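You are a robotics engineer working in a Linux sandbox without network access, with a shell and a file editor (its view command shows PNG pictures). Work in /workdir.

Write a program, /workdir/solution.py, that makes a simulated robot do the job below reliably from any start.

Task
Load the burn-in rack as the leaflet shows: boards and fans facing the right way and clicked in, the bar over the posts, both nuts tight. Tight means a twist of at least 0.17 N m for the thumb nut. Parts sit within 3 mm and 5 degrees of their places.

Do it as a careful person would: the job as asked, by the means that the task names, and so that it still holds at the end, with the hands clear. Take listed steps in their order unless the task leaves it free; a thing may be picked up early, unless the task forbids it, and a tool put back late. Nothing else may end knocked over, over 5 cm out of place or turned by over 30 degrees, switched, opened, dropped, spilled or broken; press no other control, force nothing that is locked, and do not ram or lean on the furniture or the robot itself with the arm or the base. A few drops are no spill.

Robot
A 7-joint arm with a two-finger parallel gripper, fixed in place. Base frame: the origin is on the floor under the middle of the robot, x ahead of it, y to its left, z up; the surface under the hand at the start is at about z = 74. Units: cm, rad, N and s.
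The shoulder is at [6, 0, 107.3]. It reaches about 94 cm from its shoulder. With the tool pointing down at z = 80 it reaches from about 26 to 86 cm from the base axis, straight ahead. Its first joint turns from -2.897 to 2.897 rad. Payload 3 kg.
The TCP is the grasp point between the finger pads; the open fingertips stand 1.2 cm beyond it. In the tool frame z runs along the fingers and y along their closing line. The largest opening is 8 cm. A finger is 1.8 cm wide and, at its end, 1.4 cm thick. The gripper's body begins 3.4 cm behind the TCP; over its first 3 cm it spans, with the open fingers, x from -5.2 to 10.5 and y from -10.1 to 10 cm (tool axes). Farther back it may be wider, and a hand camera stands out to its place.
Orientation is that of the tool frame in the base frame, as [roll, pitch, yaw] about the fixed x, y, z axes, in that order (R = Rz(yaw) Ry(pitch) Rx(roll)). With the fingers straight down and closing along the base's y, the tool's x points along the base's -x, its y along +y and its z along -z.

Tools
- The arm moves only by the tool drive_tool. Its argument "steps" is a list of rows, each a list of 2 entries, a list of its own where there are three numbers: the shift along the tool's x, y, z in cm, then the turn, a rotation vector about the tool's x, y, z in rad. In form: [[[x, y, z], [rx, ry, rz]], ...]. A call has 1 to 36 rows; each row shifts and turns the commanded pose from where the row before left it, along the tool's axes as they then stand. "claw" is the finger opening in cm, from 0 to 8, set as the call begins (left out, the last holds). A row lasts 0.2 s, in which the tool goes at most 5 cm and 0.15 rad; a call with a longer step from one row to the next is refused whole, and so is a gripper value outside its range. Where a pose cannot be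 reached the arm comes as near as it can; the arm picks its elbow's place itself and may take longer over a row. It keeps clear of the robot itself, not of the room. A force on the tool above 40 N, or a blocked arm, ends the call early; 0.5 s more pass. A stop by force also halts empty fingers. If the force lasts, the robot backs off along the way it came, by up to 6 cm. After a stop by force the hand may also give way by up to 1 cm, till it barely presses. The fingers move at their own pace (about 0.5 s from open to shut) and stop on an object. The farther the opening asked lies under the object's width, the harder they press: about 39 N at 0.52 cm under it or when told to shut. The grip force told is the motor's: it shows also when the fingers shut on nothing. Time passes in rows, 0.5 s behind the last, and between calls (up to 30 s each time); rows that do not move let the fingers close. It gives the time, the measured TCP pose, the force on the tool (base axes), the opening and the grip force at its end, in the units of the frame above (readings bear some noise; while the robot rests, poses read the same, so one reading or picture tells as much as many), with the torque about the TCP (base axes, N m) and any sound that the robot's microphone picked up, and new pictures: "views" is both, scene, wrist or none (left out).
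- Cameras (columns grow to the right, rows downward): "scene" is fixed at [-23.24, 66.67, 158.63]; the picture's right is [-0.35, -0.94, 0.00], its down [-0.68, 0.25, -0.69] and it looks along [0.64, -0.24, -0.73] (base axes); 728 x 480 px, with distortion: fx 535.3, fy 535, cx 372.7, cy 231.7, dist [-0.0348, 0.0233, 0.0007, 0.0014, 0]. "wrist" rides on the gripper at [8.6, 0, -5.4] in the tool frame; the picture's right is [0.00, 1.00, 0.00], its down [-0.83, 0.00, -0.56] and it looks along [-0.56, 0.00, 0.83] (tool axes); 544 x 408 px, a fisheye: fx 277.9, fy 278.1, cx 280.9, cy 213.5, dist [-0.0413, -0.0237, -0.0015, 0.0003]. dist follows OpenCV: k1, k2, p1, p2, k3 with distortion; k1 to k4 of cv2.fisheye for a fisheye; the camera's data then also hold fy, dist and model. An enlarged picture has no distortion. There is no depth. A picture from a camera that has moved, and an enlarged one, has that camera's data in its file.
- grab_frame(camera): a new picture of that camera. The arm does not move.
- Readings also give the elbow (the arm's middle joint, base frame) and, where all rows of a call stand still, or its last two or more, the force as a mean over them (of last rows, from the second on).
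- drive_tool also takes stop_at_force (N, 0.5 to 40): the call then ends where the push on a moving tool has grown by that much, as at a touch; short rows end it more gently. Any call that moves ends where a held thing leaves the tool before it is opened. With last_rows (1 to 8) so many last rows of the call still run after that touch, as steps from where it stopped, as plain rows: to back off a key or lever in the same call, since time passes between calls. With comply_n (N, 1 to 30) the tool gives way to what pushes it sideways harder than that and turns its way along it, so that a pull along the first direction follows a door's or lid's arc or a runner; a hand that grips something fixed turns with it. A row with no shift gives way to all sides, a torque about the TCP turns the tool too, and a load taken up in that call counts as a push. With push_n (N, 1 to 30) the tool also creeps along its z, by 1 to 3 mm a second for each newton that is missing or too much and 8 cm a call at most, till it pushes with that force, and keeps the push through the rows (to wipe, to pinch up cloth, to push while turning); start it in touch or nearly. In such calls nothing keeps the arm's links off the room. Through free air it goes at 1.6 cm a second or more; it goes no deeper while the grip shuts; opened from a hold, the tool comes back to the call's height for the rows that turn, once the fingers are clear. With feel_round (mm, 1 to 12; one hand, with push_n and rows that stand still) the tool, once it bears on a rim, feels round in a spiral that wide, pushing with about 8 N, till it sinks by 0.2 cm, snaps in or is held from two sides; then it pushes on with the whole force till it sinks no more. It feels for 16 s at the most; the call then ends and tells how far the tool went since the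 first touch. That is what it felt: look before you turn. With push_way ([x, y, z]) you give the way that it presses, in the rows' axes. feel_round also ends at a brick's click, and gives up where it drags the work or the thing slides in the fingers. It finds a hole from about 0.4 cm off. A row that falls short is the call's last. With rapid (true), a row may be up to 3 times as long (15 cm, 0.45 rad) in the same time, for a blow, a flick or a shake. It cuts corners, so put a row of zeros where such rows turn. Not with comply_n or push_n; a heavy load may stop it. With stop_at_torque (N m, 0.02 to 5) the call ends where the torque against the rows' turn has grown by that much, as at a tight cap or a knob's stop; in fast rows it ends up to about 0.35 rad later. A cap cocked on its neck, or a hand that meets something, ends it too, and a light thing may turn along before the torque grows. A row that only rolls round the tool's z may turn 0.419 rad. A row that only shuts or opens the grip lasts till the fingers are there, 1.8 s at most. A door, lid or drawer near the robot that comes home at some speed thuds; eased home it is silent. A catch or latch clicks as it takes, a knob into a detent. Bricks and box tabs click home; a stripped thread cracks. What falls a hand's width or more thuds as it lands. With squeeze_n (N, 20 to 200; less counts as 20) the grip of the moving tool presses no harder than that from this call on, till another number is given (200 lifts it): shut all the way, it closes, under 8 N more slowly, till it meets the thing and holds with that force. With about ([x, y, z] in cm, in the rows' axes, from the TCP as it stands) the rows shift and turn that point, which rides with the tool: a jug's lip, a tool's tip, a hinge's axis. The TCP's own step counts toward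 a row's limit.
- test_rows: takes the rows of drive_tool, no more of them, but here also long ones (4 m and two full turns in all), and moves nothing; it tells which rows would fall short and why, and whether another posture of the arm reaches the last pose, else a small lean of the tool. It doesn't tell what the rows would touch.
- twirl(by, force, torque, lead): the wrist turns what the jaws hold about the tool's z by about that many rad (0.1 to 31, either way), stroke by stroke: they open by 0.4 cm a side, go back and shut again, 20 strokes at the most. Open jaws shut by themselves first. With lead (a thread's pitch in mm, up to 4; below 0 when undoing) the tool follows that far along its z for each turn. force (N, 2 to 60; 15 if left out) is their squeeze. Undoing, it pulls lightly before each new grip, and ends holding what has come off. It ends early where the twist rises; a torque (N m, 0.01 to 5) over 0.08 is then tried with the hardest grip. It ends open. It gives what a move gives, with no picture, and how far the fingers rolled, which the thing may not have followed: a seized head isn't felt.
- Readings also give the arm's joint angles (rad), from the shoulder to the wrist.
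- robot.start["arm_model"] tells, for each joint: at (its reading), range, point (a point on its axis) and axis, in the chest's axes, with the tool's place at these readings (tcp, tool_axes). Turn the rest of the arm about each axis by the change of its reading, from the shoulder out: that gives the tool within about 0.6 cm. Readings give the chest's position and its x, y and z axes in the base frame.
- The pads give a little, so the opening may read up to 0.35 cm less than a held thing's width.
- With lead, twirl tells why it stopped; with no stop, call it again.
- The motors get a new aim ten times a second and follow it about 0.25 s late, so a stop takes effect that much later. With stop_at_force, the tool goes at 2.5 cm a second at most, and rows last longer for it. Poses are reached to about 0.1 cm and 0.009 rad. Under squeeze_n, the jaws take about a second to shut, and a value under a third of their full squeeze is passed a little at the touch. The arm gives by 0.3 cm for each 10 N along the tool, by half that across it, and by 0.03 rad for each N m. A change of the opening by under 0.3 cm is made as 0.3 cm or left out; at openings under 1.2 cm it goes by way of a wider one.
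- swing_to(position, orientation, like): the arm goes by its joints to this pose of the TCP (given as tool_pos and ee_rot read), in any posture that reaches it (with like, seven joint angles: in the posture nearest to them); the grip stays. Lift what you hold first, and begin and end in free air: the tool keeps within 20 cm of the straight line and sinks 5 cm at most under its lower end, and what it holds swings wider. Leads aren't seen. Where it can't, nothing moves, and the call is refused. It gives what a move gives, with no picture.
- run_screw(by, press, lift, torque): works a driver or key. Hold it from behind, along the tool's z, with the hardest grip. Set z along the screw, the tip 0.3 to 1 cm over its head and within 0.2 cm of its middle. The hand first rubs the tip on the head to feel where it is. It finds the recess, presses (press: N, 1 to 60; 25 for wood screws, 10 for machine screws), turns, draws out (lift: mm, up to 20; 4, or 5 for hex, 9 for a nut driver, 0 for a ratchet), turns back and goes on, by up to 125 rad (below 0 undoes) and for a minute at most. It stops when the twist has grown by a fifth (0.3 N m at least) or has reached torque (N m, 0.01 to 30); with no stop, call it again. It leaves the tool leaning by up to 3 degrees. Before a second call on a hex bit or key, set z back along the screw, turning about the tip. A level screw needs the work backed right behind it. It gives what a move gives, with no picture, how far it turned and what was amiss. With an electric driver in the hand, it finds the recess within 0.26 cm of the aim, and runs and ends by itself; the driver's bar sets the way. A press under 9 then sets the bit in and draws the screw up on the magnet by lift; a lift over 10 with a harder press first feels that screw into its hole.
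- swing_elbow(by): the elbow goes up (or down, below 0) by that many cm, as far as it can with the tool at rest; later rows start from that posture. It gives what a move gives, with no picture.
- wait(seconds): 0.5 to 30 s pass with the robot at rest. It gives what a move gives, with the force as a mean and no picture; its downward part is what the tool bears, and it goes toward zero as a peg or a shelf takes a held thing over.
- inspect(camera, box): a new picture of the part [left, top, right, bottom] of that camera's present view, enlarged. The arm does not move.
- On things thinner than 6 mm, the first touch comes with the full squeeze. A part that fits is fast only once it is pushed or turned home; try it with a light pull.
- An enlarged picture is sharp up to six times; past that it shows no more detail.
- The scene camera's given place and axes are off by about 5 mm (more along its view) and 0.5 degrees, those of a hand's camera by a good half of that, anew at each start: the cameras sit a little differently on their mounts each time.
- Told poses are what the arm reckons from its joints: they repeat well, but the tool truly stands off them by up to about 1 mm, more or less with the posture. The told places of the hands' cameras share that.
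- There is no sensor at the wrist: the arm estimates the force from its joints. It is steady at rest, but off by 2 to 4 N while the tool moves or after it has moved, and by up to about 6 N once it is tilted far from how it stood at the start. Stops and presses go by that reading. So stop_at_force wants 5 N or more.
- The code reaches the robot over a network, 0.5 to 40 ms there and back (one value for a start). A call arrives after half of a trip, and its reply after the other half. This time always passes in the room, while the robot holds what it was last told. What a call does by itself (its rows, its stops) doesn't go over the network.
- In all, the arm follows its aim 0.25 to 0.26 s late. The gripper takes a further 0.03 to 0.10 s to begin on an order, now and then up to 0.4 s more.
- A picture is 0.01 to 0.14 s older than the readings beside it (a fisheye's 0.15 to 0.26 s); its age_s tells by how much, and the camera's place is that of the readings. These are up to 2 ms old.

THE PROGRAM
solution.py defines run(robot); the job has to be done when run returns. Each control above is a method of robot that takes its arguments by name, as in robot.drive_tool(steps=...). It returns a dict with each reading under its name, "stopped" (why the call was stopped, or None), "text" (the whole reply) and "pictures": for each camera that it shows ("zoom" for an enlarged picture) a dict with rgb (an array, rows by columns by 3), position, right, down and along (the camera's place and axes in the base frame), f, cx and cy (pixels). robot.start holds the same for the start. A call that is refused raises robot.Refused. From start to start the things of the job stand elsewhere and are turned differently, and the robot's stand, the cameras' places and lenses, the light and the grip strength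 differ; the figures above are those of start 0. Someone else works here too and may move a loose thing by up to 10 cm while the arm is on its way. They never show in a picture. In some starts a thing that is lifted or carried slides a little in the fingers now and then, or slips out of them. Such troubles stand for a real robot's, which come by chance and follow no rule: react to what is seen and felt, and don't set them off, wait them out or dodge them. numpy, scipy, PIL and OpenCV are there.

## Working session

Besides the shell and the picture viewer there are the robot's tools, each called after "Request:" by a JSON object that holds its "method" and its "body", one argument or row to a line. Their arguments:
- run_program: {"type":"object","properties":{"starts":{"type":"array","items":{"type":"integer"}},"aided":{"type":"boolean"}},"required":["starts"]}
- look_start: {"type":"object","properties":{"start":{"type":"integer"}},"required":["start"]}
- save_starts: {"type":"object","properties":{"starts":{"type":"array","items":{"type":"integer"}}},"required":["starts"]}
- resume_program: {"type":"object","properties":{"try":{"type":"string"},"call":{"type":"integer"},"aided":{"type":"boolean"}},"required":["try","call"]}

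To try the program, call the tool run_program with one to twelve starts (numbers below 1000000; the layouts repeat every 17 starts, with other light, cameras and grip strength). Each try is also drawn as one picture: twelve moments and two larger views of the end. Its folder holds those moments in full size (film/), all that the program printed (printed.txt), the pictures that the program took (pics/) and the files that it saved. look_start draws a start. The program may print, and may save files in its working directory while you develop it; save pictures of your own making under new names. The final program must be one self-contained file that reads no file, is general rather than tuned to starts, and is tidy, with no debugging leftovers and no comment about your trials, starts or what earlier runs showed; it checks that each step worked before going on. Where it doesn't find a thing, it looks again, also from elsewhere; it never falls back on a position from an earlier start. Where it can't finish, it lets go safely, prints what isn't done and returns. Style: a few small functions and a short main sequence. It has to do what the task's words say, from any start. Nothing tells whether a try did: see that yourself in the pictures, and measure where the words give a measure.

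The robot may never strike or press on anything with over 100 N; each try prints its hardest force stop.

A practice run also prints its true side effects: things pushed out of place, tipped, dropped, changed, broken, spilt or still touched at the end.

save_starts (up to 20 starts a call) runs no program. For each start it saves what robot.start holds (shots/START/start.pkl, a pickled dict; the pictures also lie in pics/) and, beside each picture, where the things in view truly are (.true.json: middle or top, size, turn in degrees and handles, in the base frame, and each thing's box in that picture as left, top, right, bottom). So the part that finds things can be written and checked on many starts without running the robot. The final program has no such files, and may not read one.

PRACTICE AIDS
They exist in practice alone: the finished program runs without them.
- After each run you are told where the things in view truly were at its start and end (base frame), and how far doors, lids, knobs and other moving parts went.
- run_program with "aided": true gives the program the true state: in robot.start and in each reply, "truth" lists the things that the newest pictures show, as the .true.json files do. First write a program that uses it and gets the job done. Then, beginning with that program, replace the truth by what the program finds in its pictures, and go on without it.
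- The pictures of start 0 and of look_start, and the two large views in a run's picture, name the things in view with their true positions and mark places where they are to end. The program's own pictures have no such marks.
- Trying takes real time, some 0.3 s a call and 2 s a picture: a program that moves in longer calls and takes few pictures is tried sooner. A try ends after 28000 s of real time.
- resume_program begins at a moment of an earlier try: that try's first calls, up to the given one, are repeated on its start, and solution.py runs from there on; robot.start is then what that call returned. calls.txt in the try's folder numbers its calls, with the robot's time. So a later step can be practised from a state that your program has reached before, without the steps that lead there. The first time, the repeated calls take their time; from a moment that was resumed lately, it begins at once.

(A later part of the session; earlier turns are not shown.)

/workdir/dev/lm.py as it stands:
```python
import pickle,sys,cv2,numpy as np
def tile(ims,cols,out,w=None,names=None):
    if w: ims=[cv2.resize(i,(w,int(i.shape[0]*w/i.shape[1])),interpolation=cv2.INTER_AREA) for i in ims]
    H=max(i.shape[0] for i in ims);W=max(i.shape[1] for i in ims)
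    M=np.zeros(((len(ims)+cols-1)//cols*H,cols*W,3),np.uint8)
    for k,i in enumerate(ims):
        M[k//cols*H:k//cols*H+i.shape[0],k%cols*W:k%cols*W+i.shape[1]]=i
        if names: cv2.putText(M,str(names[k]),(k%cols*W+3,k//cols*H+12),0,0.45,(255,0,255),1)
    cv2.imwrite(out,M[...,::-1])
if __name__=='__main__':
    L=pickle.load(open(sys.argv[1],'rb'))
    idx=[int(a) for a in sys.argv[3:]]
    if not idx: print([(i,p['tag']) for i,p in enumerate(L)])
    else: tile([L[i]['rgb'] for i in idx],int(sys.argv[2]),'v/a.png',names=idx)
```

```bash
cd /workdir && ls -la . src dev && cat src/a_geom.py src/b_shapes.py
```

```text
.:
total 52
drwxr-xr-x  9 agent agent 4096 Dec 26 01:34 .
drwxr-xr-x 22 root  root  4096 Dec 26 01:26 ..
drwxr-xr-x  2 agent agent 4096 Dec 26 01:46 dev
-rw-r--r--  1 agent agent  662 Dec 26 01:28 mont.py
drwxr-xr-x  2 agent agent 4096 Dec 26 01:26 pics
drwxr-xr-x 10 agent agent 4096 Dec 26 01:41 runs
drwxr-xr-x 19 agent agent 4096 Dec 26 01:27 shots
-rw-r--r--  1 agent agent  573 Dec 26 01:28 show.py
-rw-r--r--  1 agent agent 4705 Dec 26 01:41 solution.py
drwxr-xr-x  2 agent agent 4096 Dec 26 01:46 src
drwxr-xr-x  3 agent agent 4096 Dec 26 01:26 start0
drwxr-xr-x  2 agent agent 4096 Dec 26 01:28 v

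dev:
total 96
drwxr-xr-x 2 agent agent 4096 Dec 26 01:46 .
drwxr-xr-x 9 agent agent 4096 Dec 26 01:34 ..
-rw-r--r-- 1 agent agent 4765 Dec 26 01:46 a_old.py
-rw-r--r-- 1 agent agent 1197 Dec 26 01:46 base.py
-rw-r--r-- 1 agent agent 9448 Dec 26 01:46 c_old.py
-rw-r--r-- 1 agent agent  448 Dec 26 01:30 e1.py
-rw-r--r-- 1 agent agent 1281 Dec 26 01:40 e2.py
-rw-r--r-- 1 agent agent 1026 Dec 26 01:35 e3.py
-rw-r--r-- 1 agent agent 1197 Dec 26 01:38 e4.py
-rw-r--r-- 1 agent agent 1420 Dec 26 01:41 e5.py
-rw-r--r-- 1 agent agent 3285 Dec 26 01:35 lib0.py
-rw-r--r-- 1 agent agent  788 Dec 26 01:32 lm.py
-rw-r--r-- 1 agent agent 3443 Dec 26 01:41 m_parts.py
-rw-r--r-- 1 agent agent 1912 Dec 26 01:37 m_rack.py
-rw-r--r-- 1 agent agent 1173 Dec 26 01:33 ortho.py
-rw-r--r-- 1 agent agent 3419 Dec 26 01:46 pm.py
-rw-r--r-- 1 agent agent 1206 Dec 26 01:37 rack.pkl
-rw-r--r-- 1 agent agent 2876 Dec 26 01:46 racks.pkl
-rw-r--r-- 1 agent agent  629 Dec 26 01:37 t1.py
-rw-r--r-- 1 agent agent  965 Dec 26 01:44 t2.py
-rw-r--r-- 1 agent agent 1708 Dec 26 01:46 t3.py

src:
total 40
drwxr-xr-x 2 agent agent  4096 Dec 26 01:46 .
drwxr-xr-x 9 agent agent  4096 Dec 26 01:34 ..
-rw-r--r-- 1 agent agent  5594 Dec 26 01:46 a_geom.py
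-rw-r--r-- 1 agent agent  5234 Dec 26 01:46 b_shapes.py
-rw-r--r-- 1 agent agent 13273 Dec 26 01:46 c_vision.py
from functools import cached_property, lru_cache
from itertools import product

import cv2
import numpy as np
from scipy.optimize import least_squares
from scipy.spatial import ConvexHull
from scipy.spatial.transform import Rotation


# ------------------------------------------------------------------ poses (4 x 4 matrices, cm)

def pose(p=(0, 0, 0), turn=(0, 0, 0)):
    T = np.eye(4)
    T[:3, :3] = Rotation.from_rotvec(turn).as_matrix()
    T[:3, 3] = p
    return T


def shift(x=0.0, y=0.0, z=0.0):
    return pose((x, y, z))


def rot(axis, degrees):
    return pose(turn=np.radians(degrees) * np.eye(3)["xyz".index(axis)])


def inv(T):
    out = np.eye(4)
    out[:3, :3] = T[:3, :3].T
    out[:3, 3] = -T[:3, :3].T @ T[:3, 3]
    return out


def apply(T, points):
    return np.asarray(points, float) @ T[:3, :3].T + T[:3, 3]


def rotvec(T):
    return Rotation.from_matrix(T[:3, :3]).as_rotvec()


def norm(v):
    return np.linalg.norm(v, axis=-1)


def heading(v):
    return np.degrees(np.arctan2(v[1], v[0]))


def tilt(T):
    return np.degrees(np.arccos(np.clip(T[2, 2], -1, 1)))


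# ------------------------------------------------------------------ shapes made of convex solids

def prism(outline, z0, z1):
    return np.array([(x, y, z) for z in (z0, z1) for x, y in outline], float)


def box(x0, x1, y0, y1, z0, z1):
    return prism([(x0, y0), (x1, y0), (x1, y1), (x0, y1)], z0, z1)


def rod(x, y, radius, z0, z1, sides=20):
    a = np.arange(sides) * 2 * np.pi / sides
    return prism(np.c_[x + radius * np.cos(a), y + radius * np.sin(a)], z0, z1)


def bevelled(x, y, z0, z1, bevel):
    return np.vstack([box(-x, x, bevel - y, y - bevel, z0 + bevel, z1 - bevel),
                      box(bevel - x, x - bevel, -y, y, z0 + bevel, z1 - bevel),
                      box(bevel - x, x - bevel, bevel - y, y - bevel, z0, z1)])


class Shape:
    """A union of convex solids, each given as (corner points, material)."""

    def __init__(self, solids, spacing=0.3):
        self.solids = solids
        self.corners = np.vstack([points for points, _ in solids])
        self.low, self.high = self.corners.min(0), self.corners.max(0)
        self.middle = (self.low + self.high) / 2
        self.radius = norm(self.corners - self.middle).max()
        planes, materials, edges, self.first, base = [], [], [], [], 0
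        for points, material in solids:
            hull = ConvexHull(points)
            faces = hull.equations[np.unique(hull.equations.round(4) + 0.0, axis=0, return_index=True)[1]]
            self.first.append(len(planes))
            planes += list(faces)
            materials += [material] * len(faces)
            for i, corners in enumerate(hull.simplices):
                for k, j in enumerate(hull.neighbors[i]):
                    if j > i and hull.equations[i, :3] @ hull.equations[j, :3] < 0.9999:
                        edges.append((*(np.delete(corners, k) + base), *hull.equations[i, :3], *hull.equations[j, :3]))
            base += len(points)
        self.planes, self.materials = np.float32(planes), np.array(materials)
        edges = np.array(edges)
        ends = edges[:, :2].astype(int)
        counts = np.ceil(norm(self.corners[ends[:, 1]] - self.corners[ends[:, 0]]) / spacing).astype(int)
        self.ends = np.repeat(ends, counts, 0)
        self.share = np.concatenate([(np.arange(n) + 0.5) / n for n in counts])[:, None]
        a, b = self.corners[self.ends[:, 0]], self.corners[self.ends[:, 1]]
        self.points, self.tangents = a + self.share * (b - a), (b - a) / norm(b - a)[:, None]
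        self.sides = np.repeat(edges[:, 2:], counts, 0).reshape(-1, 2, 3)

    def cast(self, origin, rays):
        """For each ray: how far it runs to the shape (inf if it misses), and the face it meets."""
        slope = np.float32(rays) @ self.planes[:, :3].T
        with np.errstate(divide="ignore", invalid="ignore"):
            t = np.float32(-(self.planes[:, :3] @ origin + self.planes[:, 3])) / slope
        entering = np.where(slope < 0, t, -np.inf)
        enter = np.maximum.reduceat(entering, self.first, 1)
        leave = np.minimum.reduceat(np.where(slope >= 0, t, np.inf), self.first, 1)
        depth = np.where((enter < leave) & (enter > 0), enter, np.inf).min(1)
        return depth, (entering == depth[:, None]).argmax(1)

    def distance(self, points):
        """A lower bound of each point's distance to the shape; below 0 inside it."""
        heights = np.float32(points) @ self.planes[:, :3].T + self.planes[:, 3]
        return np.maximum.reduceat(heights, self.first, 1).min(1)


class Thing:
    def __init__(self, kind, shape, T):
        self.kind, self.shape, self.T = kind, shape, T

    @property
    def middle(self):
        return apply(self.T, self.shape.middle)

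    @property
    def corners(self):
        return apply(self.T, self.shape.corners)

    def at(self, T):
        return Thing(self.kind, self.shape, T)

    def distance(self, points):
        return self.shape.distance(apply(inv(self.T), points))

    def gap(self, other):
        """About how far two things are apart (at most 3); below 0 where they overlap."""
        least = 3.0
        for a, b in ((self, other), (other, self)):
            if norm(a.middle - b.middle) < a.shape.radius + b.shape.radius + least:
                points = apply(inv(b.T) @ a.T, a.shape.points)
                points = points[((points > b.shape.low - 1.5) & (points < b.shape.high + 1.5)).all(1)]
                if len(points):
                    least = min(least, b.shape.distance(points).min())
        return least


# ------------------------------------------------------------------ the parts

BENCH, WHITE, GREY, STEEL, BLACK, SLATE, BLUE, RED, GREEN, LIME, BRASS, YELLOW, BORE = range(13)
COLOURS = np.array([(168, 168, 168), (212, 212, 210), (188, 188, 186), (125, 135, 155), (46, 46, 49), (72, 73, 86),
                    (58, 98, 165), (165, 50, 48), (72, 96, 52), (155, 165, 105), (165, 142, 72), (212, 200, 66),
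                    (75, 72, 68)])

PLATE, POST_TOP, SLOT_FLOOR = 1.36, 10.27, 2.2
POSTS = [(-12.5, 2.1), (12.5, 2.1)]
FAN_POCKETS = [(-4.2, 6.8), (4.2, 6.8)]
SLOTS = [3.0 * (i - 2.5) for i in range(6)]


def keyed(a, b, cut):
    return np.array([(-a, -b), (a, -b), (a, b - cut), (a - cut, b), (-a, b)])


def rack_solids():
    """x runs along the rack, y toward the fans; the origin is on the bench, amid the board slots."""
    solids = [(box(-14.8, 14.8, -4.8, 8.6, 0, 1.2), GREY), (box(-14.6, 14.6, -4.6, 8.4, 1.2, PLATE), BLUE)]
    for y in (-3.25, 3.25):
        for rim in ((-9.74, 9.74, y - 0.84, y - 0.7), (-9.74, 9.74, y + 0.7, y + 0.84),
                    (-9.74, -9.6, y - 0.84, y + 0.84), (9.6, 9.74, y - 0.84, y + 0.84)):
            solids.append((box(*rim, 2.06, 2.07), WHITE))
    for x, y in POSTS:
        solids += [(rod(x, y, 0.295, PLATE, POST_TOP - 0.12, 16), STEEL),
                   (rod(x, y, 0.2, POST_TOP - 0.01, POST_TOP, 12), WHITE)]
    for at in FAN_POCKETS:
        outer, inner = keyed(2.48, 1.28, 0.66) + at, keyed(2.23, 1.03, 0.51) + at
        solids += [(prism([outer[i - 1], outer[i], inner[i], inner[i - 1]], PLATE, 2.06), WHITE) for i in range(5)]
    for x in SLOTS:
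        jaw = ((0.39, PLATE), (0.39, 2.46), (0.09, SLOT_FLOOR), (0.09, PLATE))
        solids += [(np.array([(x + s * a, y, z) for y in (-2.2, 2.2) for a, z in jaw]), BLACK) for s in (-1, 1)]
        solids.append((box(x - 0.09, x + 0.09, -2, 2, PLATE, SLOT_FLOOR), BRASS))
    return solids


def guide_solids():
    """The grooves face +y."""
    solids = [(box(-9.5, 9.5, -0.59, 0.15, 0, 4.2), RED)]
    for i in range(7):
        tooth = [(x, y, z) for y in (0.15, 0.59) for z, half in ((0, 0.11), (3.55, 0.11), (4.2, 0.41))
                 for x in (SLOTS[i - 1] + half if i else -9.5, SLOTS[i] - half if i < 6 else 9.5)]
        solids.append((np.array(tooth), RED))
    return solids


def board_solids():
    """The components face +x; the tab with the connector is on the -y side."""
    return [(box(-0.08, 0.08, -2.9, 2.9, 0, 5.99), GREEN), (box(-0.08, 0.08, -2.9, 1, 5.99, 9.19), GREEN),
            (box(-0.08, 0.08, 1, 2.9, 5.99, 6), LIME), (box(-0.08, 0.08, -2.9, 1, 9.19, 9.2), LIME),
            (box(0.08, 1.28, -2.7, 0.8, 7.2, 8.9), BLACK)]


def fan_solids():
    """The arrow points to -y, where the hub's label is."""
    return [(box(-2.99, 2.99, -1.24, 1.24, 0.75, 6.75), BLACK), (prism(keyed(2.2, 1, 0.5), 0, 0.75), BLACK),
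            (prism([(0, -1), (1.3, 0.8), (-1.3, 0.8)], 6.75, 6.76), YELLOW),
            (rod(0, 3.75, 1, -1.25, -1.24)[:, [0, 2, 1]], GREY)]


def bar_solids():
    solids = [(box(-13.75, 13.75, -0.78, 0.78, 0, 0.8), GREY), (bevelled(4, 0.6, 4, 5.6, 0.3), BLACK)]
    for x, _ in POSTS:
        solids += [(rod(x, 0, 0.4, -0.003, 0.803, 16), BORE), (rod(np.sign(x) * 2.9, 0, 0.3, 0.8, 4, 16), GREY)]
    return solids


def leaflet_solids():
    return [(np.array([(x, y + d, z) for x in (-21, 21) for y, z in ((-9.65, 0), (8.8, 26.5)) for d in (0, 0.4)]), WHITE)]


MAGAZINE_SLOTS = [7.83 - 3.3 * i for i in range(6)]
SHAPES = {
    "rack": Shape(rack_solids()),
    "leaflet": Shape(leaflet_solids(), 0.8),
    "holder": Shape([(bevelled(10, 6.5, 0, 0.8, 0.2), SLATE)]),
    "magazine": Shape([(bevelled(10.5, 4.5, 0, 0.8, 0.2), SLATE)]
                      + [(box(x - 0.35, x + 0.35, -3.2, 3.2, 0.8, 1.4), BLACK) for x in MAGAZINE_SLOTS]),
    "guide": Shape(guide_solids(), 0.2),
    "board": Shape(board_solids(), 0.15),
    "fan": Shape(fan_solids(), 0.15),
    "sleeve": Shape([(rod(0, 0, 0.7, 0, 6.9, 32), WHITE), (rod(0, 0, 0.35, -0.003, 6.903), BORE)], 0.15),
    "bar": Shape(bar_solids(), 0.2),
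    "nut": Shape([(rod(0, 0, 1.21, 0.5, 1.5, 32), BRASS), (rod(0, 0, 0.7, 0, 0.5), BRASS),
                  (rod(0, 0, 0.325, -0.003, 1.503), BORE)], 0.12),
}


@lru_cache(None)
def hand_shape(opening):
    """The gripper in the tool frame: fingers, body, camera, the box behind it and the last link."""
    solids = []
    for side in (-1, 1):
        shank = np.vstack([box(-0.95, 0.95, 0.6, 1.6, -0.6, -0.5), box(-1.05, 1.05, 1.3, 2.65, -3.4, -2.2)])
        solids += [((points + (0, opening / 2, 0)) * (1, side, 1), BLACK)
                   for points in (box(-0.9, 0.9, 0, 1.4, -0.75, 1.2), shank)]
    solids += [(np.vstack([box(-2.1, 2.1, -10.1, 10.1, -3.5, -3.4), box(-3.2, 3.2, -10.5, 10.5, -12, -10)]), WHITE),
               (box(7.3, 11.4, -1.4, 1.4, -8.6, -4.4), BLACK), (box(3, 8, -0.7, 0.7, -11, -6.5), BLACK),
               (box(-5.3, -3, -1.6, 1.6, -10.6, -5.2), BLACK), (rod(0, 0, 9, -20, -12, 10), WHITE)]
    return Shape(solids, 0.5)


@lru_cache(None)
def blind_shape(opening):
    """What the gripper hides from its own camera."""
    return Shape([solid for i, solid in enumerate(hand_shape(opening).solids) if i < 5], 5)
```

```bash
cd /workdir && cat src/c_vision.py dev/base.py dev/lib0.py dev/t3.py
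```

```text
# ------------------------------------------------------------------ fitting shapes to pictures

def tone(rgb):
    """Colours as two hue ratios and a brightness, so that light and shade count little."""
    r, g, b = np.moveaxis(np.log(np.asarray(rgb, np.float32) + 16), -1, 0)
    return np.stack([1.5 * (r - g), 1.5 * (g - b), (r + g + b) / 3], -1)


TONES = tone(COLOURS)
SHADES = [(1, 0, 0), (0.75, 0, 0.2), (1.2, 0, 0.3), (0.5, 0, 1.0), (1, 0.2, 0.4), (0.95, 0.4, 1.0)]
PALETTE = np.stack([tone((k * COLOURS * (1 - glare) + 235 * glare).clip(0, 255)) for k, glare, _ in SHADES], 1)


class View:
    """An undistorted picture, the pose of its camera, and the hand as far as it stands in the way."""

    def __init__(self, rgb, f, centre, T, blind=()):
        self.rgb, self.f, self.centre, self.T, self.blind = rgb, f, np.array(centre, float), T, list(blind)
        self.size = np.array(rgb.shape[1::-1])

    @cached_property
    def light(self):
        return cv2.GaussianBlur((np.float32(self.rgb) / 255) ** 2.2, (0, 0), 0.8)

    def crop(self, point, radius, count):
        """A view of count by count pixels of what lies within the radius of the point."""
        half = self.f * radius / ((point - self.T[:3, 3]) @ self.T[:3, 2])
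        k, corner = count / (2 * half), self.project(point) - half
        soft = cv2.GaussianBlur(self.rgb, (0, 0), max(0.4 / k, 0.3))
        rgb = cv2.warpAffine(soft, np.c_[k * np.eye(2), -k * corner], (count, count), borderValue=(-1, -1, -1))
        return View(rgb, k * self.f, k * (self.centre - corner), self.T, self.blind)

    @property
    def grid(self):
        return np.mgrid[:self.size[1], :self.size[0]][::-1].reshape(2, -1).T

    def project(self, points):
        local = apply(inv(self.T), points)
        return self.centre + self.f * local[..., :2] / np.maximum(local[..., 2:], 0.5)

    def rays(self, pixels):
        flat = (np.asarray(pixels, float) - self.centre) / self.f
        rays = np.concatenate([flat, np.ones_like(flat[..., :1])], -1) @ self.T[:3, :3].T
        return rays / norm(rays)[..., None]

    def on_level(self, pixels, z):
        rays = self.rays(pixels)
        return self.T[:3, 3] + rays * ((z - self.T[2, 3]) / np.minimum(rays[..., 2:], -1e-3))

    def shows(self, pixels, margin=3):
        return ((pixels > margin) & (pixels < self.size - 1 - margin)).all(-1)

    def sample(self, pixels):
        pixels = np.float32(pixels)
        return cv2.remap(self.light, pixels[..., 0], pixels[..., 1], cv2.INTER_LINEAR, borderMode=cv2.BORDER_REPLICATE)

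    def trace(self, pixels, things):
        """What each pixel would show: the thing's index (-1: none), its depth, face normal and material."""
        rays, eye = self.rays(pixels), self.T[:3, 3]
        index, depth = np.full(len(rays), -1), np.full(len(rays), np.inf)
        normals, materials = np.zeros((len(rays), 3)), np.full(len(rays), BENCH)
        for i, thing in enumerate(things):
            near = np.flatnonzero(norm(np.cross(rays, thing.middle - eye)) < thing.shape.radius)
            if len(near):
                R = thing.T[:3, :3]
                found, face = thing.shape.cast(apply(inv(thing.T), eye), rays[near] @ R)
                nearer = found < depth[near]
                near, face = near[nearer], face[nearer]
                index[near], depth[near] = i, found[nearer]
                normals[near], materials[near] = thing.shape.planes[face, :3] @ R.T, thing.shape.materials[face]
        return index, depth, normals, materials


class Outline:
    """The edges of a thing that a view should show, and how strongly it shows edges across them."""

    def __init__(self, view, thing, others, reach, most=700):
        shape, eye = thing.shape, view.T[:3, 3]
        facing = np.einsum("nij,nj->ni", shape.sides, apply(inv(thing.T), eye) - shape.points) > 0
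        sharp = np.einsum("ni,ni->n", shape.sides[:, 0], shape.sides[:, 1]) < 0.85
        points = apply(thing.T, shape.points)
        pixels = view.project(points)
        along = view.project(points + 0.1 * shape.tangents @ thing.T[:3, :3].T) - pixels
        distance = norm(points - eye)
        keep = np.where(sharp, facing.any(1), facing[:, 0] != facing[:, 1]) & view.shows(pixels)
        keep = np.flatnonzero(keep & (norm(along) > 0.015 * view.f / distance) & ((points - eye) @ view.T[:3, 2] > 1))
        keep = keep[::len(keep) // (3 * most) + 1]
        along = along[keep] / norm(along[keep])[:, None]
        across, things = along[:, ::-1] * (1, -1), [thing] + list(others) + view.blind
        a, b = (view.trace(pixels[keep] + side * across, things) for side in (-0.8, 0.8))
        contrast = TONES[b[3]] - TONES[a[3]]
        with np.errstate(invalid="ignore"):
            step = ~(abs(a[1] - b[1]) < 0.5)
        visible = (np.minimum(a[1], b[1]) > distance[keep] - 0.3) & ((a[0] == 0) | (b[0] == 0))
        visible &= step | (norm(contrast) > 0.05) | (norm(a[2] - b[2]) > 0.55)
        visible &= np.maximum(a[0], b[0]) <= len(others)
        pick = np.flatnonzero(visible)
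        pick = pick[np.linspace(0, len(pick) - 1, min(most, len(pick))).astype(int)]
        self.view, self.index = view, keep[pick]
        self.pixels, self.across, contrast = pixels[self.index], across[pick], contrast[pick]
        self.signed = norm(contrast) > 0.45
        self.weight = np.where(self.signed, 1.0, 0.5)
        self.scale = view.f / norm(thing.middle - eye)
        self.half = int(np.ceil(reach * self.scale)) + 5
        if len(pick):
            offsets = np.arange(-self.half - 1, self.half + 2)[None, :, None]
            line = self.pixels[:, None] + offsets * self.across[:, None]
            light = sum(view.sample(line + k * along[pick, None]) for k in (-2.4, -1.2, 0, 1.2, 2.4)) / 5
            tones = tone(255 * light ** (1 / 2.2))
            self.slope, change = light[:, 2:] - light[:, :-2], tones[:, 2:] - tones[:, :-2]
            expected = np.einsum("nkc,nc->nk", change, contrast / (norm(contrast)[:, None] + 1e-6))
            self.response = np.where(self.signed[:, None], np.maximum(expected, 0), norm(change))

    def jacobian(self, thing, frame):
        """Pixels across each edge for a unit shift along, or turn about, each axis of the frame."""
        points, axes = apply(thing.T, thing.shape.points[self.index]), frame[:3, :3].T
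        moves = [np.broadcast_to(axis, points.shape) for axis in axes]
        moves += [np.cross(axis, points - frame[:3, 3]) for axis in axes]
        here = self.view.project(points)
        return np.stack([((self.view.project(points + 1e-4 * m) - here) * self.across).sum(1) for m in moves], 1) / 1e-4

    def peaks(self, width):
        """Each edge's offset to the best match near it, in pixels, and how clear that match is (0 to 1)."""
        r, rows = self.response[:, 3:-3], np.arange(len(self.response))
        top = (r >= self.response[:, 2:-4]) & (r > self.response[:, 4:-2]) & (r > 0.025)
        clear = top * r / (r + 0.08)
        k = (clear * np.exp(-0.5 * (np.arange(3 - self.half, self.half - 2) / width) ** 2)).argmax(1)
        near = np.einsum("nkc,nc->nk", self.slope[rows[:, None], k[:, None] + np.arange(7)], self.slope[rows, k + 3])
        j = near[:, 1:6].argmax(1)
        before, at, after = near[rows, j], near[rows, j + 1], near[rows, j + 2]
        fine = 0.5 * (before - after) / np.minimum(before - 2 * at + after, -1e-12)
        return k + j + 1 - self.half + fine.clip(-0.5, 0.5), clear[rows, k]


def moved(T, frame, step):
    return frame @ pose(step[:3], step[3:]) @ inv(frame) @ T


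def search_step(outlines, jacobians, spread, rng):
    """The move within about two spreads that lays most edges on edges of the pictures."""
    J, weight = np.vstack(jacobians), np.concatenate([o.weight for o in outlines])
    half = max(o.half for o in outlines)
    clear = np.vstack([np.pad(o.response / (o.response + 0.12), ((0, 0), (half - o.half + 1,) * 2)) for o in outlines])
    rows = np.unique(np.linspace(0, len(J) - 1, 260).astype(int))
    J, weight, clear = np.float32(J[rows]), weight[rows], np.float32(clear[rows])
    best = np.zeros((1, 6))
    for width in (1, 0.4, 0.16, 0.06):
        blur = max(0.7, 0.25 * width * np.median(norm(J * spread)))
        soft = cv2.GaussianBlur(cv2.dilate(clear, np.ones((1, int(blur) * 2 + 1))), (0, 1), blur)
        steps = np.vstack([best, best[rng.integers(len(best), size=1200)] + rng.normal(size=(1200, 6)) * spread * width])
        columns = np.rint(np.float32(steps) @ J.T + half + 1).astype(int).clip(0, 2 * half + 2)
        merit = soft[np.arange(len(J)), columns] @ weight / weight.sum() - 0.002 * ((steps / spread) ** 2).sum(1)
        best = steps[np.argsort(-merit)[:12]]
    return best[0]


def fit(thing, views, others, spread, axes=None, pivot=None, search=True):
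    """Move the thing onto its edges in the views; returns the share of its edges that then match.

    spread: how far it may be off along (cm) and about (degrees) the axes, which pass through the pivot.
    """
    spread = np.r_[spread[:3], np.radians(spread[3:])]
    frame = np.eye(4) if axes is None else axes.copy()
    frame[:3, 3] = thing.middle if pivot is None else pivot
    reach = 2 * (spread[:3].max() + 0.7 * thing.shape.radius * spread[3:].max())
    rng, total, share = np.random.default_rng(0), np.zeros(6), 0.0
    for stage in ([1.0, 0.3] if search else []) + [-3.0, -2.0, -1.5]:
        outlines = [Outline(v, thing, others, reach * stage if stage > 0 else 0.2) for v in views]
        outlines = [o for o in outlines if len(o.index) > 3]
        if sum(len(o.index) for o in outlines) < 15:
            return 0.0
        jacobians = [o.jacobian(thing, frame) for o in outlines]
        if stage > 0:
            step = search_step(outlines, jacobians, spread * stage, rng)
        else:
            offset, clear = np.hstack([o.peaks(-stage) for o in outlines])
            J, weight = np.vstack(jacobians), np.concatenate([o.weight for o in outlines])
            step = np.zeros(6)
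            for _ in range(5):
                w = 0.5 * weight * clear / (1 + ((offset - J @ step) / (-0.4 * stage)) ** 2) ** 2
                step = np.linalg.solve(J.T @ (w[:, None] * J) + np.diag(spread ** -2.0),
                                       J.T @ (w * offset) - total / spread ** 2)
            share = weight @ ((abs(offset - J @ step) < 1.3) & (clear > 0.3)) / weight.sum()
        thing.T, total = moved(thing.T, frame, step), total + step
    return share


# ------------------------------------------------------------------ finding things by their colours

class Evidence:
    """For a patch of a view: how much better each material explains each pixel than what is known there."""

    def __init__(self, view, point, radius, count, known):
        self.view = view = view.crop(point, radius, count)
        tones = tone(view.rgb).reshape(-1, 1, 1, 3)
        misfit = (((tones - PALETTE) / (0.15, 0.15, 0.17)) ** 2).sum(-1) / 2 + [cost for _, _, cost in SHADES]
        misfit = np.minimum(misfit.min(-1), 4.0)
        self.index, self.depth, _, material = view.trace(view.grid, list(known) + view.blind)
        self.seen = (self.index < len(known)) & view.rgb.reshape(-1, 3).any(1)
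        expected = misfit[np.arange(len(misfit)), material]
        self.gain = np.float32(((expected[:, None] - misfit) / 2).clip(-1, 1) - 0.1) * self.seen[:, None]

    def of(self, thing):
        """The summed gain of the pixels that the thing would cover, and their number."""
        index, depth, _, material = self.view.trace(self.view.grid, [thing])
        covered = np.flatnonzero((index == 0) & self.seen & (depth < self.depth + 0.3))
        return self.gain[covered, material[covered]].sum(), len(covered)

    def best_place(self, thing):
        """The level shift of the thing that gains most, as (gain in square cm, shifted thing)."""
        view, count = self.view, self.view.size[0]
        pixels = view.project(thing.corners)
        low, high = np.floor(pixels.min(0)).astype(int), np.ceil(pixels.max(0)).astype(int)
        patch = np.mgrid[low[1]:high[1] + 1, low[0]:high[0] + 1][::-1]
        index, _, _, material = view.trace(patch.reshape(2, -1).T, [thing])
        anchor = (low + high) // 2
        total = np.zeros((count, count), np.float32)
        for m in np.unique(material[index == 0]):
            mask = np.float32((material == m) & (index == 0)).reshape(patch.shape[1:])
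            total += cv2.filter2D(self.gain[:, m].reshape(count, count), -1, mask, anchor=(anchor - low).tolist(),
                                  borderType=cv2.BORDER_CONSTANT)
        _, gain, _, best = cv2.minMaxLoc(total)
        middle = thing.middle
        step = view.on_level(view.project(middle) + best - anchor, middle[2]) - middle
        return gain * (norm(middle - view.T[:3, 3]) / view.f) ** 2, thing.at(pose(step) @ thing.T)


def likeness(thing, views, known):
    """How well the thing's colours show where it should stand: 1 at best, below 0 if it isn't there."""
    ahead = [v for v in views if (thing.middle - v.T[:3, 3]) @ v.T[:3, 2] > 3]
    sums = [Evidence(v, thing.middle, 1.2 * thing.shape.radius, 64, known).of(thing) for v in ahead]
    gain, count = np.sum(sums + [(0, 5)], 0)
    return gain / count
import pickle,sys,time,json,glob
sys.path.insert(0,'/workdir/dev')
for f in sorted(glob.glob('/workdir/src/[a-y]_*.py')): exec(compile(open(f).read(),f,'exec'))
from lm import tile
np.set_printoptions(precision=2,suppress=True,linewidth=170)
def told(p):
    T=np.eye(4); T[:3,:3]=Rotation.from_matrix(np.c_[p['right'],p['down'],p['along']]).as_matrix(); T[:3,3]=p['position']; return T
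def mkview(p,H=np.eye(4)):
    rgb=p['rgb']
    if p.get('model')=='radial':
        K=np.array([[p['f'],0,p['cx']],[0,p['fy'],p['cy']],[0,0,1]]); rgb=cv2.undistort(rgb,K,p['dist'])
    return View(rgb,p['f'],(p['cx'],p['cy']),told(p)@H)
def overlay(v,things,others=(),z=1):
    im=cv2.resize(v.rgb,None,fx=z,fy=z,interpolation=cv2.INTER_CUBIC)
    for t in things:
        o=Outline(v,t,[x for x in list(things)+list(others) if x is not t],0.2,most=1500)
        if not len(o.index): continue
        off,cl=o.peaks(1.5)
        for p,a,c in zip(o.pixels,off,cl):
            cv2.circle(im,tuple(np.rint((p+.5)*z-.5).astype(int).tolist()),0 if o.scale*z<12 else 1,(0,255,0) if abs(a)<1.3 and c>.3 else (255,0,255),-1)
    return im
def ps(T): return f'{T[:3,3]} yaw {heading(T[:3,0]):.1f} tilt {tilt(T):.1f}'
import numpy as np, cv2, pickle, time
from scipy.spatial.transform import Rotation as Rot
def rz(a): return Rot.from_rotvec([0,0,a]).as_matrix()
def ry(a): return Rot.from_rotvec([0,a,0]).as_matrix()
def rx(a): return Rot.from_rotvec([a,0,0]).as_matrix()
DOWN=np.diag([-1.,1,-1])
def tool(yaw,pitch=0,roll=0): return rz(yaw)@DOWN@ry(pitch)@rx(roll)
def log(*a):
    print(*a,file=open('log.txt','a'))
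class Arm:
    def __init__(s,robot): s.r=robot; s.take(robot.start); s.log=[]
    def take(s,o):
        s.o=o
        if 'tool_pos' in o:
            s.p=np.array(o['tool_pos'],float); s.R=Rot.from_euler('xyz',o['ee_rot']).as_matrix()
        return o
    def rows(s,p,R,step=4.5,ang=0.14):
        d=np.array(p)-s.p; w=Rot.from_matrix(s.R.T@R).as_rotvec()
        n=int(max(1,np.ceil(np.linalg.norm(d)/step),np.ceil(np.linalg.norm(w)/ang)))
        return [[((s.R@Rot.from_rotvec(w*i/n).as_matrix()).T@d/n).tolist(),(w/n).tolist()] for i in range(n)]
    def go(s,p,R=None,step=4.5,**k):
        R=s.R if R is None else R
        t=time.time()
        o=s.take(s.r.drive_tool(steps=s.rows(p,R,step)+([] if 'stop_at_force' in k else [[[0,0,0],[0,0,0]]]*2),**k))
        log('go',np.round(p,2),'err',np.round(s.p-p,3),np.round(Rot.from_matrix(R.T@s.R).as_rotvec(),4),o['stopped'],o['force'],o['opening'],o['joint angles'],'t',o['time_s'],round(time.time()-t,2))
        return o
    def pic(s,box=None,tag=''):
        t=time.time()
        o=s.r.grab_frame(camera='wrist') if box is None else s.r.inspect(camera='wrist',box=box)
        P=list(o['pictures'].values())[0]
        s.log.append(dict(P,tag=tag,p=s.p,R=s.R,o={k:v for k,v in s.o.items() if k!='pictures'}))
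        log('pic',tag,o['text'][:200],P['f'],P['cx'],P['cy'],round(time.time()-t,2))
        return P
    def save(s): pickle.dump(s.log,open('log.pkl','wb'))

CAMP=np.array([8.6,0,-5.4]); CAMR=np.array([[0,1,0],[-.829,0,-.559],[-.559,0,.829]]).T
def fish(A,X):
    W=A.r.start['pictures']['wrist'] if 'wrist' in A.r.start.get('pictures',{}) else dict(f=277.9,cx=281,cy=213,dist=[-.04,-.02,0,0])
    Y=((np.array(X)-A.p)@A.R-CAMP)@CAMR
    r=np.hypot(Y[:,0],Y[:,1])+1e-9; th=np.arctan2(r,Y[:,2]); k=W['dist']
    d=th*(1+k[0]*th**2+k[1]*th**4)
    return np.c_[W['cx']+W['f']*d*Y[:,0]/r,W['cy']+W['f']*d*Y[:,1]/r]
def zoom(A,c,rad,tag):
    c=np.array(c,float)
    B=(A.R@CAMR).T[:2]; uv=fish(A,c+rad*np.r_[B,-B])
    m=(uv.min(0)+uv.max(0))/2; h=max((uv.max(0)-uv.min(0)).max()/2,45)
    return A.pic([float(max(0,m[0]-h)),float(max(0,m[1]-h)),float(min(543,m[0]+h)),float(min(407,m[1]+h))],tag)
def view(A,c,yaw,pitch,d,zmin=88):
    R=tool(np.radians(yaw),np.radians(pitch))
    p=np.array(c)-R@CAMR[:,2]*d-R@CAMP
    p[2]=max(p[2],zmin)
    if np.linalg.norm(p-A.p)>15: A.go((p+A.p)/2+[0,0,6],Rot.from_matrix([A.R,R]).mean().as_matrix())
    A.go(p,R)

def szoom(A,c,rad,tag):
    S=A.r.start['pictures']['scene']
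    Y=(np.array(c)-S['position'])@np.array([S['right'],S['down'],S['along']]).T
    u,v=S['cx']+S['f']*Y[0]/Y[2],S['cy']+S['f']*Y[1]/Y[2]; h=max(40,S['f']*rad/Y[2])
    o=A.r.inspect(camera='scene',box=[float(max(0,u-h)),float(max(0,v-h)),float(min(727,u+h)),float(min(479,v+h))])
    A.log.append(dict(o['pictures']['zoom'],tag=tag,p=A.p,R=A.R,o={k:v for k,v in A.o.items() if k!='pictures'}))
exec(open('/workdir/dev/base.py').read())
def balance(v):
    t=v.rgb.reshape(-1,3)[::7].astype(float); tt=tone(t)
    ok=(abs(tt[:,0])<.25)&(abs(tt[:,1])<.25)&(tt[:,2]>4.6)
    g=COLOURS[BENCH]/np.median(t[ok],0); v.rgb=np.uint8((v.rgb*g).clip(1,255)); return g
R={}
for s in range(17):
    d=pickle.load(open(f'shots/{s}/start.pkl','rb')); v=mkview(d['pictures']['scene']); g=balance(v)
    t0=time.time()
    # ortho
    xs,ys=np.mgrid[0:100:.5,-70:90:.5]; px=v.project(np.dstack([xs,ys,xs*0+75.4]))
    t=tone(cv2.remap(v.rgb,*np.float32(px).transpose(2,0,1),cv2.INTER_LINEAR))
    blue=np.float32((t[...,1]<-.25)&(t[...,0]<-.15))
    best=[]
    for yaw in range(0,180,5):
        q=np.dstack(np.mgrid[-20:20.1:.5,-20:20.1:.5])@rot('z',yaw)[:2,:2]
        e=np.maximum(abs(q[...,0])-14.6,abs(q[...,1])-6.5)
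        k=np.float32((e<0)/(e<0).sum()-((e>1)&(e<4))/((e>1)&(e<4)).sum())
        _,m,_,(j,i)=cv2.minMaxLoc(cv2.filter2D(blue,-1,k,borderType=cv2.BORDER_REPLICATE)); best.append((m,xs[i,j],ys[i,j],yaw))
    m,x,y,yaw=max(best); out=[]
    for f in (0,180):
        th=Thing('rack',SHAPES['rack'],shift(x,y,74)@rot('z',yaw+f)@shift(y=-1.9)); out.append((fit(th,[v],[],[.8,.8,.05,.1,.1,3]),th))
    sh,th=max(out,key=lambda o:o[0]); R[s]=th.T
    print(s,g,round(m,2),[round(o[0],2) for o in out],ps(th.T),round(time.time()-t0,1))
pickle.dump(R,open('dev/racks.pkl','wb'))
from collections import defaultdict
D=defaultdict(list)
for s in range(17):
    for t in json.load(open(f'shots/{s}/pics/000_scene.true.json'))['things']:
        D[t['name']].append([*apply(inv(R[s]),t['centre'])[:2],(t['yaw']-heading(R[s][:3,0])+180)%360-180])
for k,v in D.items(): print(k,len(v),np.min(v,0),np.max(v,0))
```

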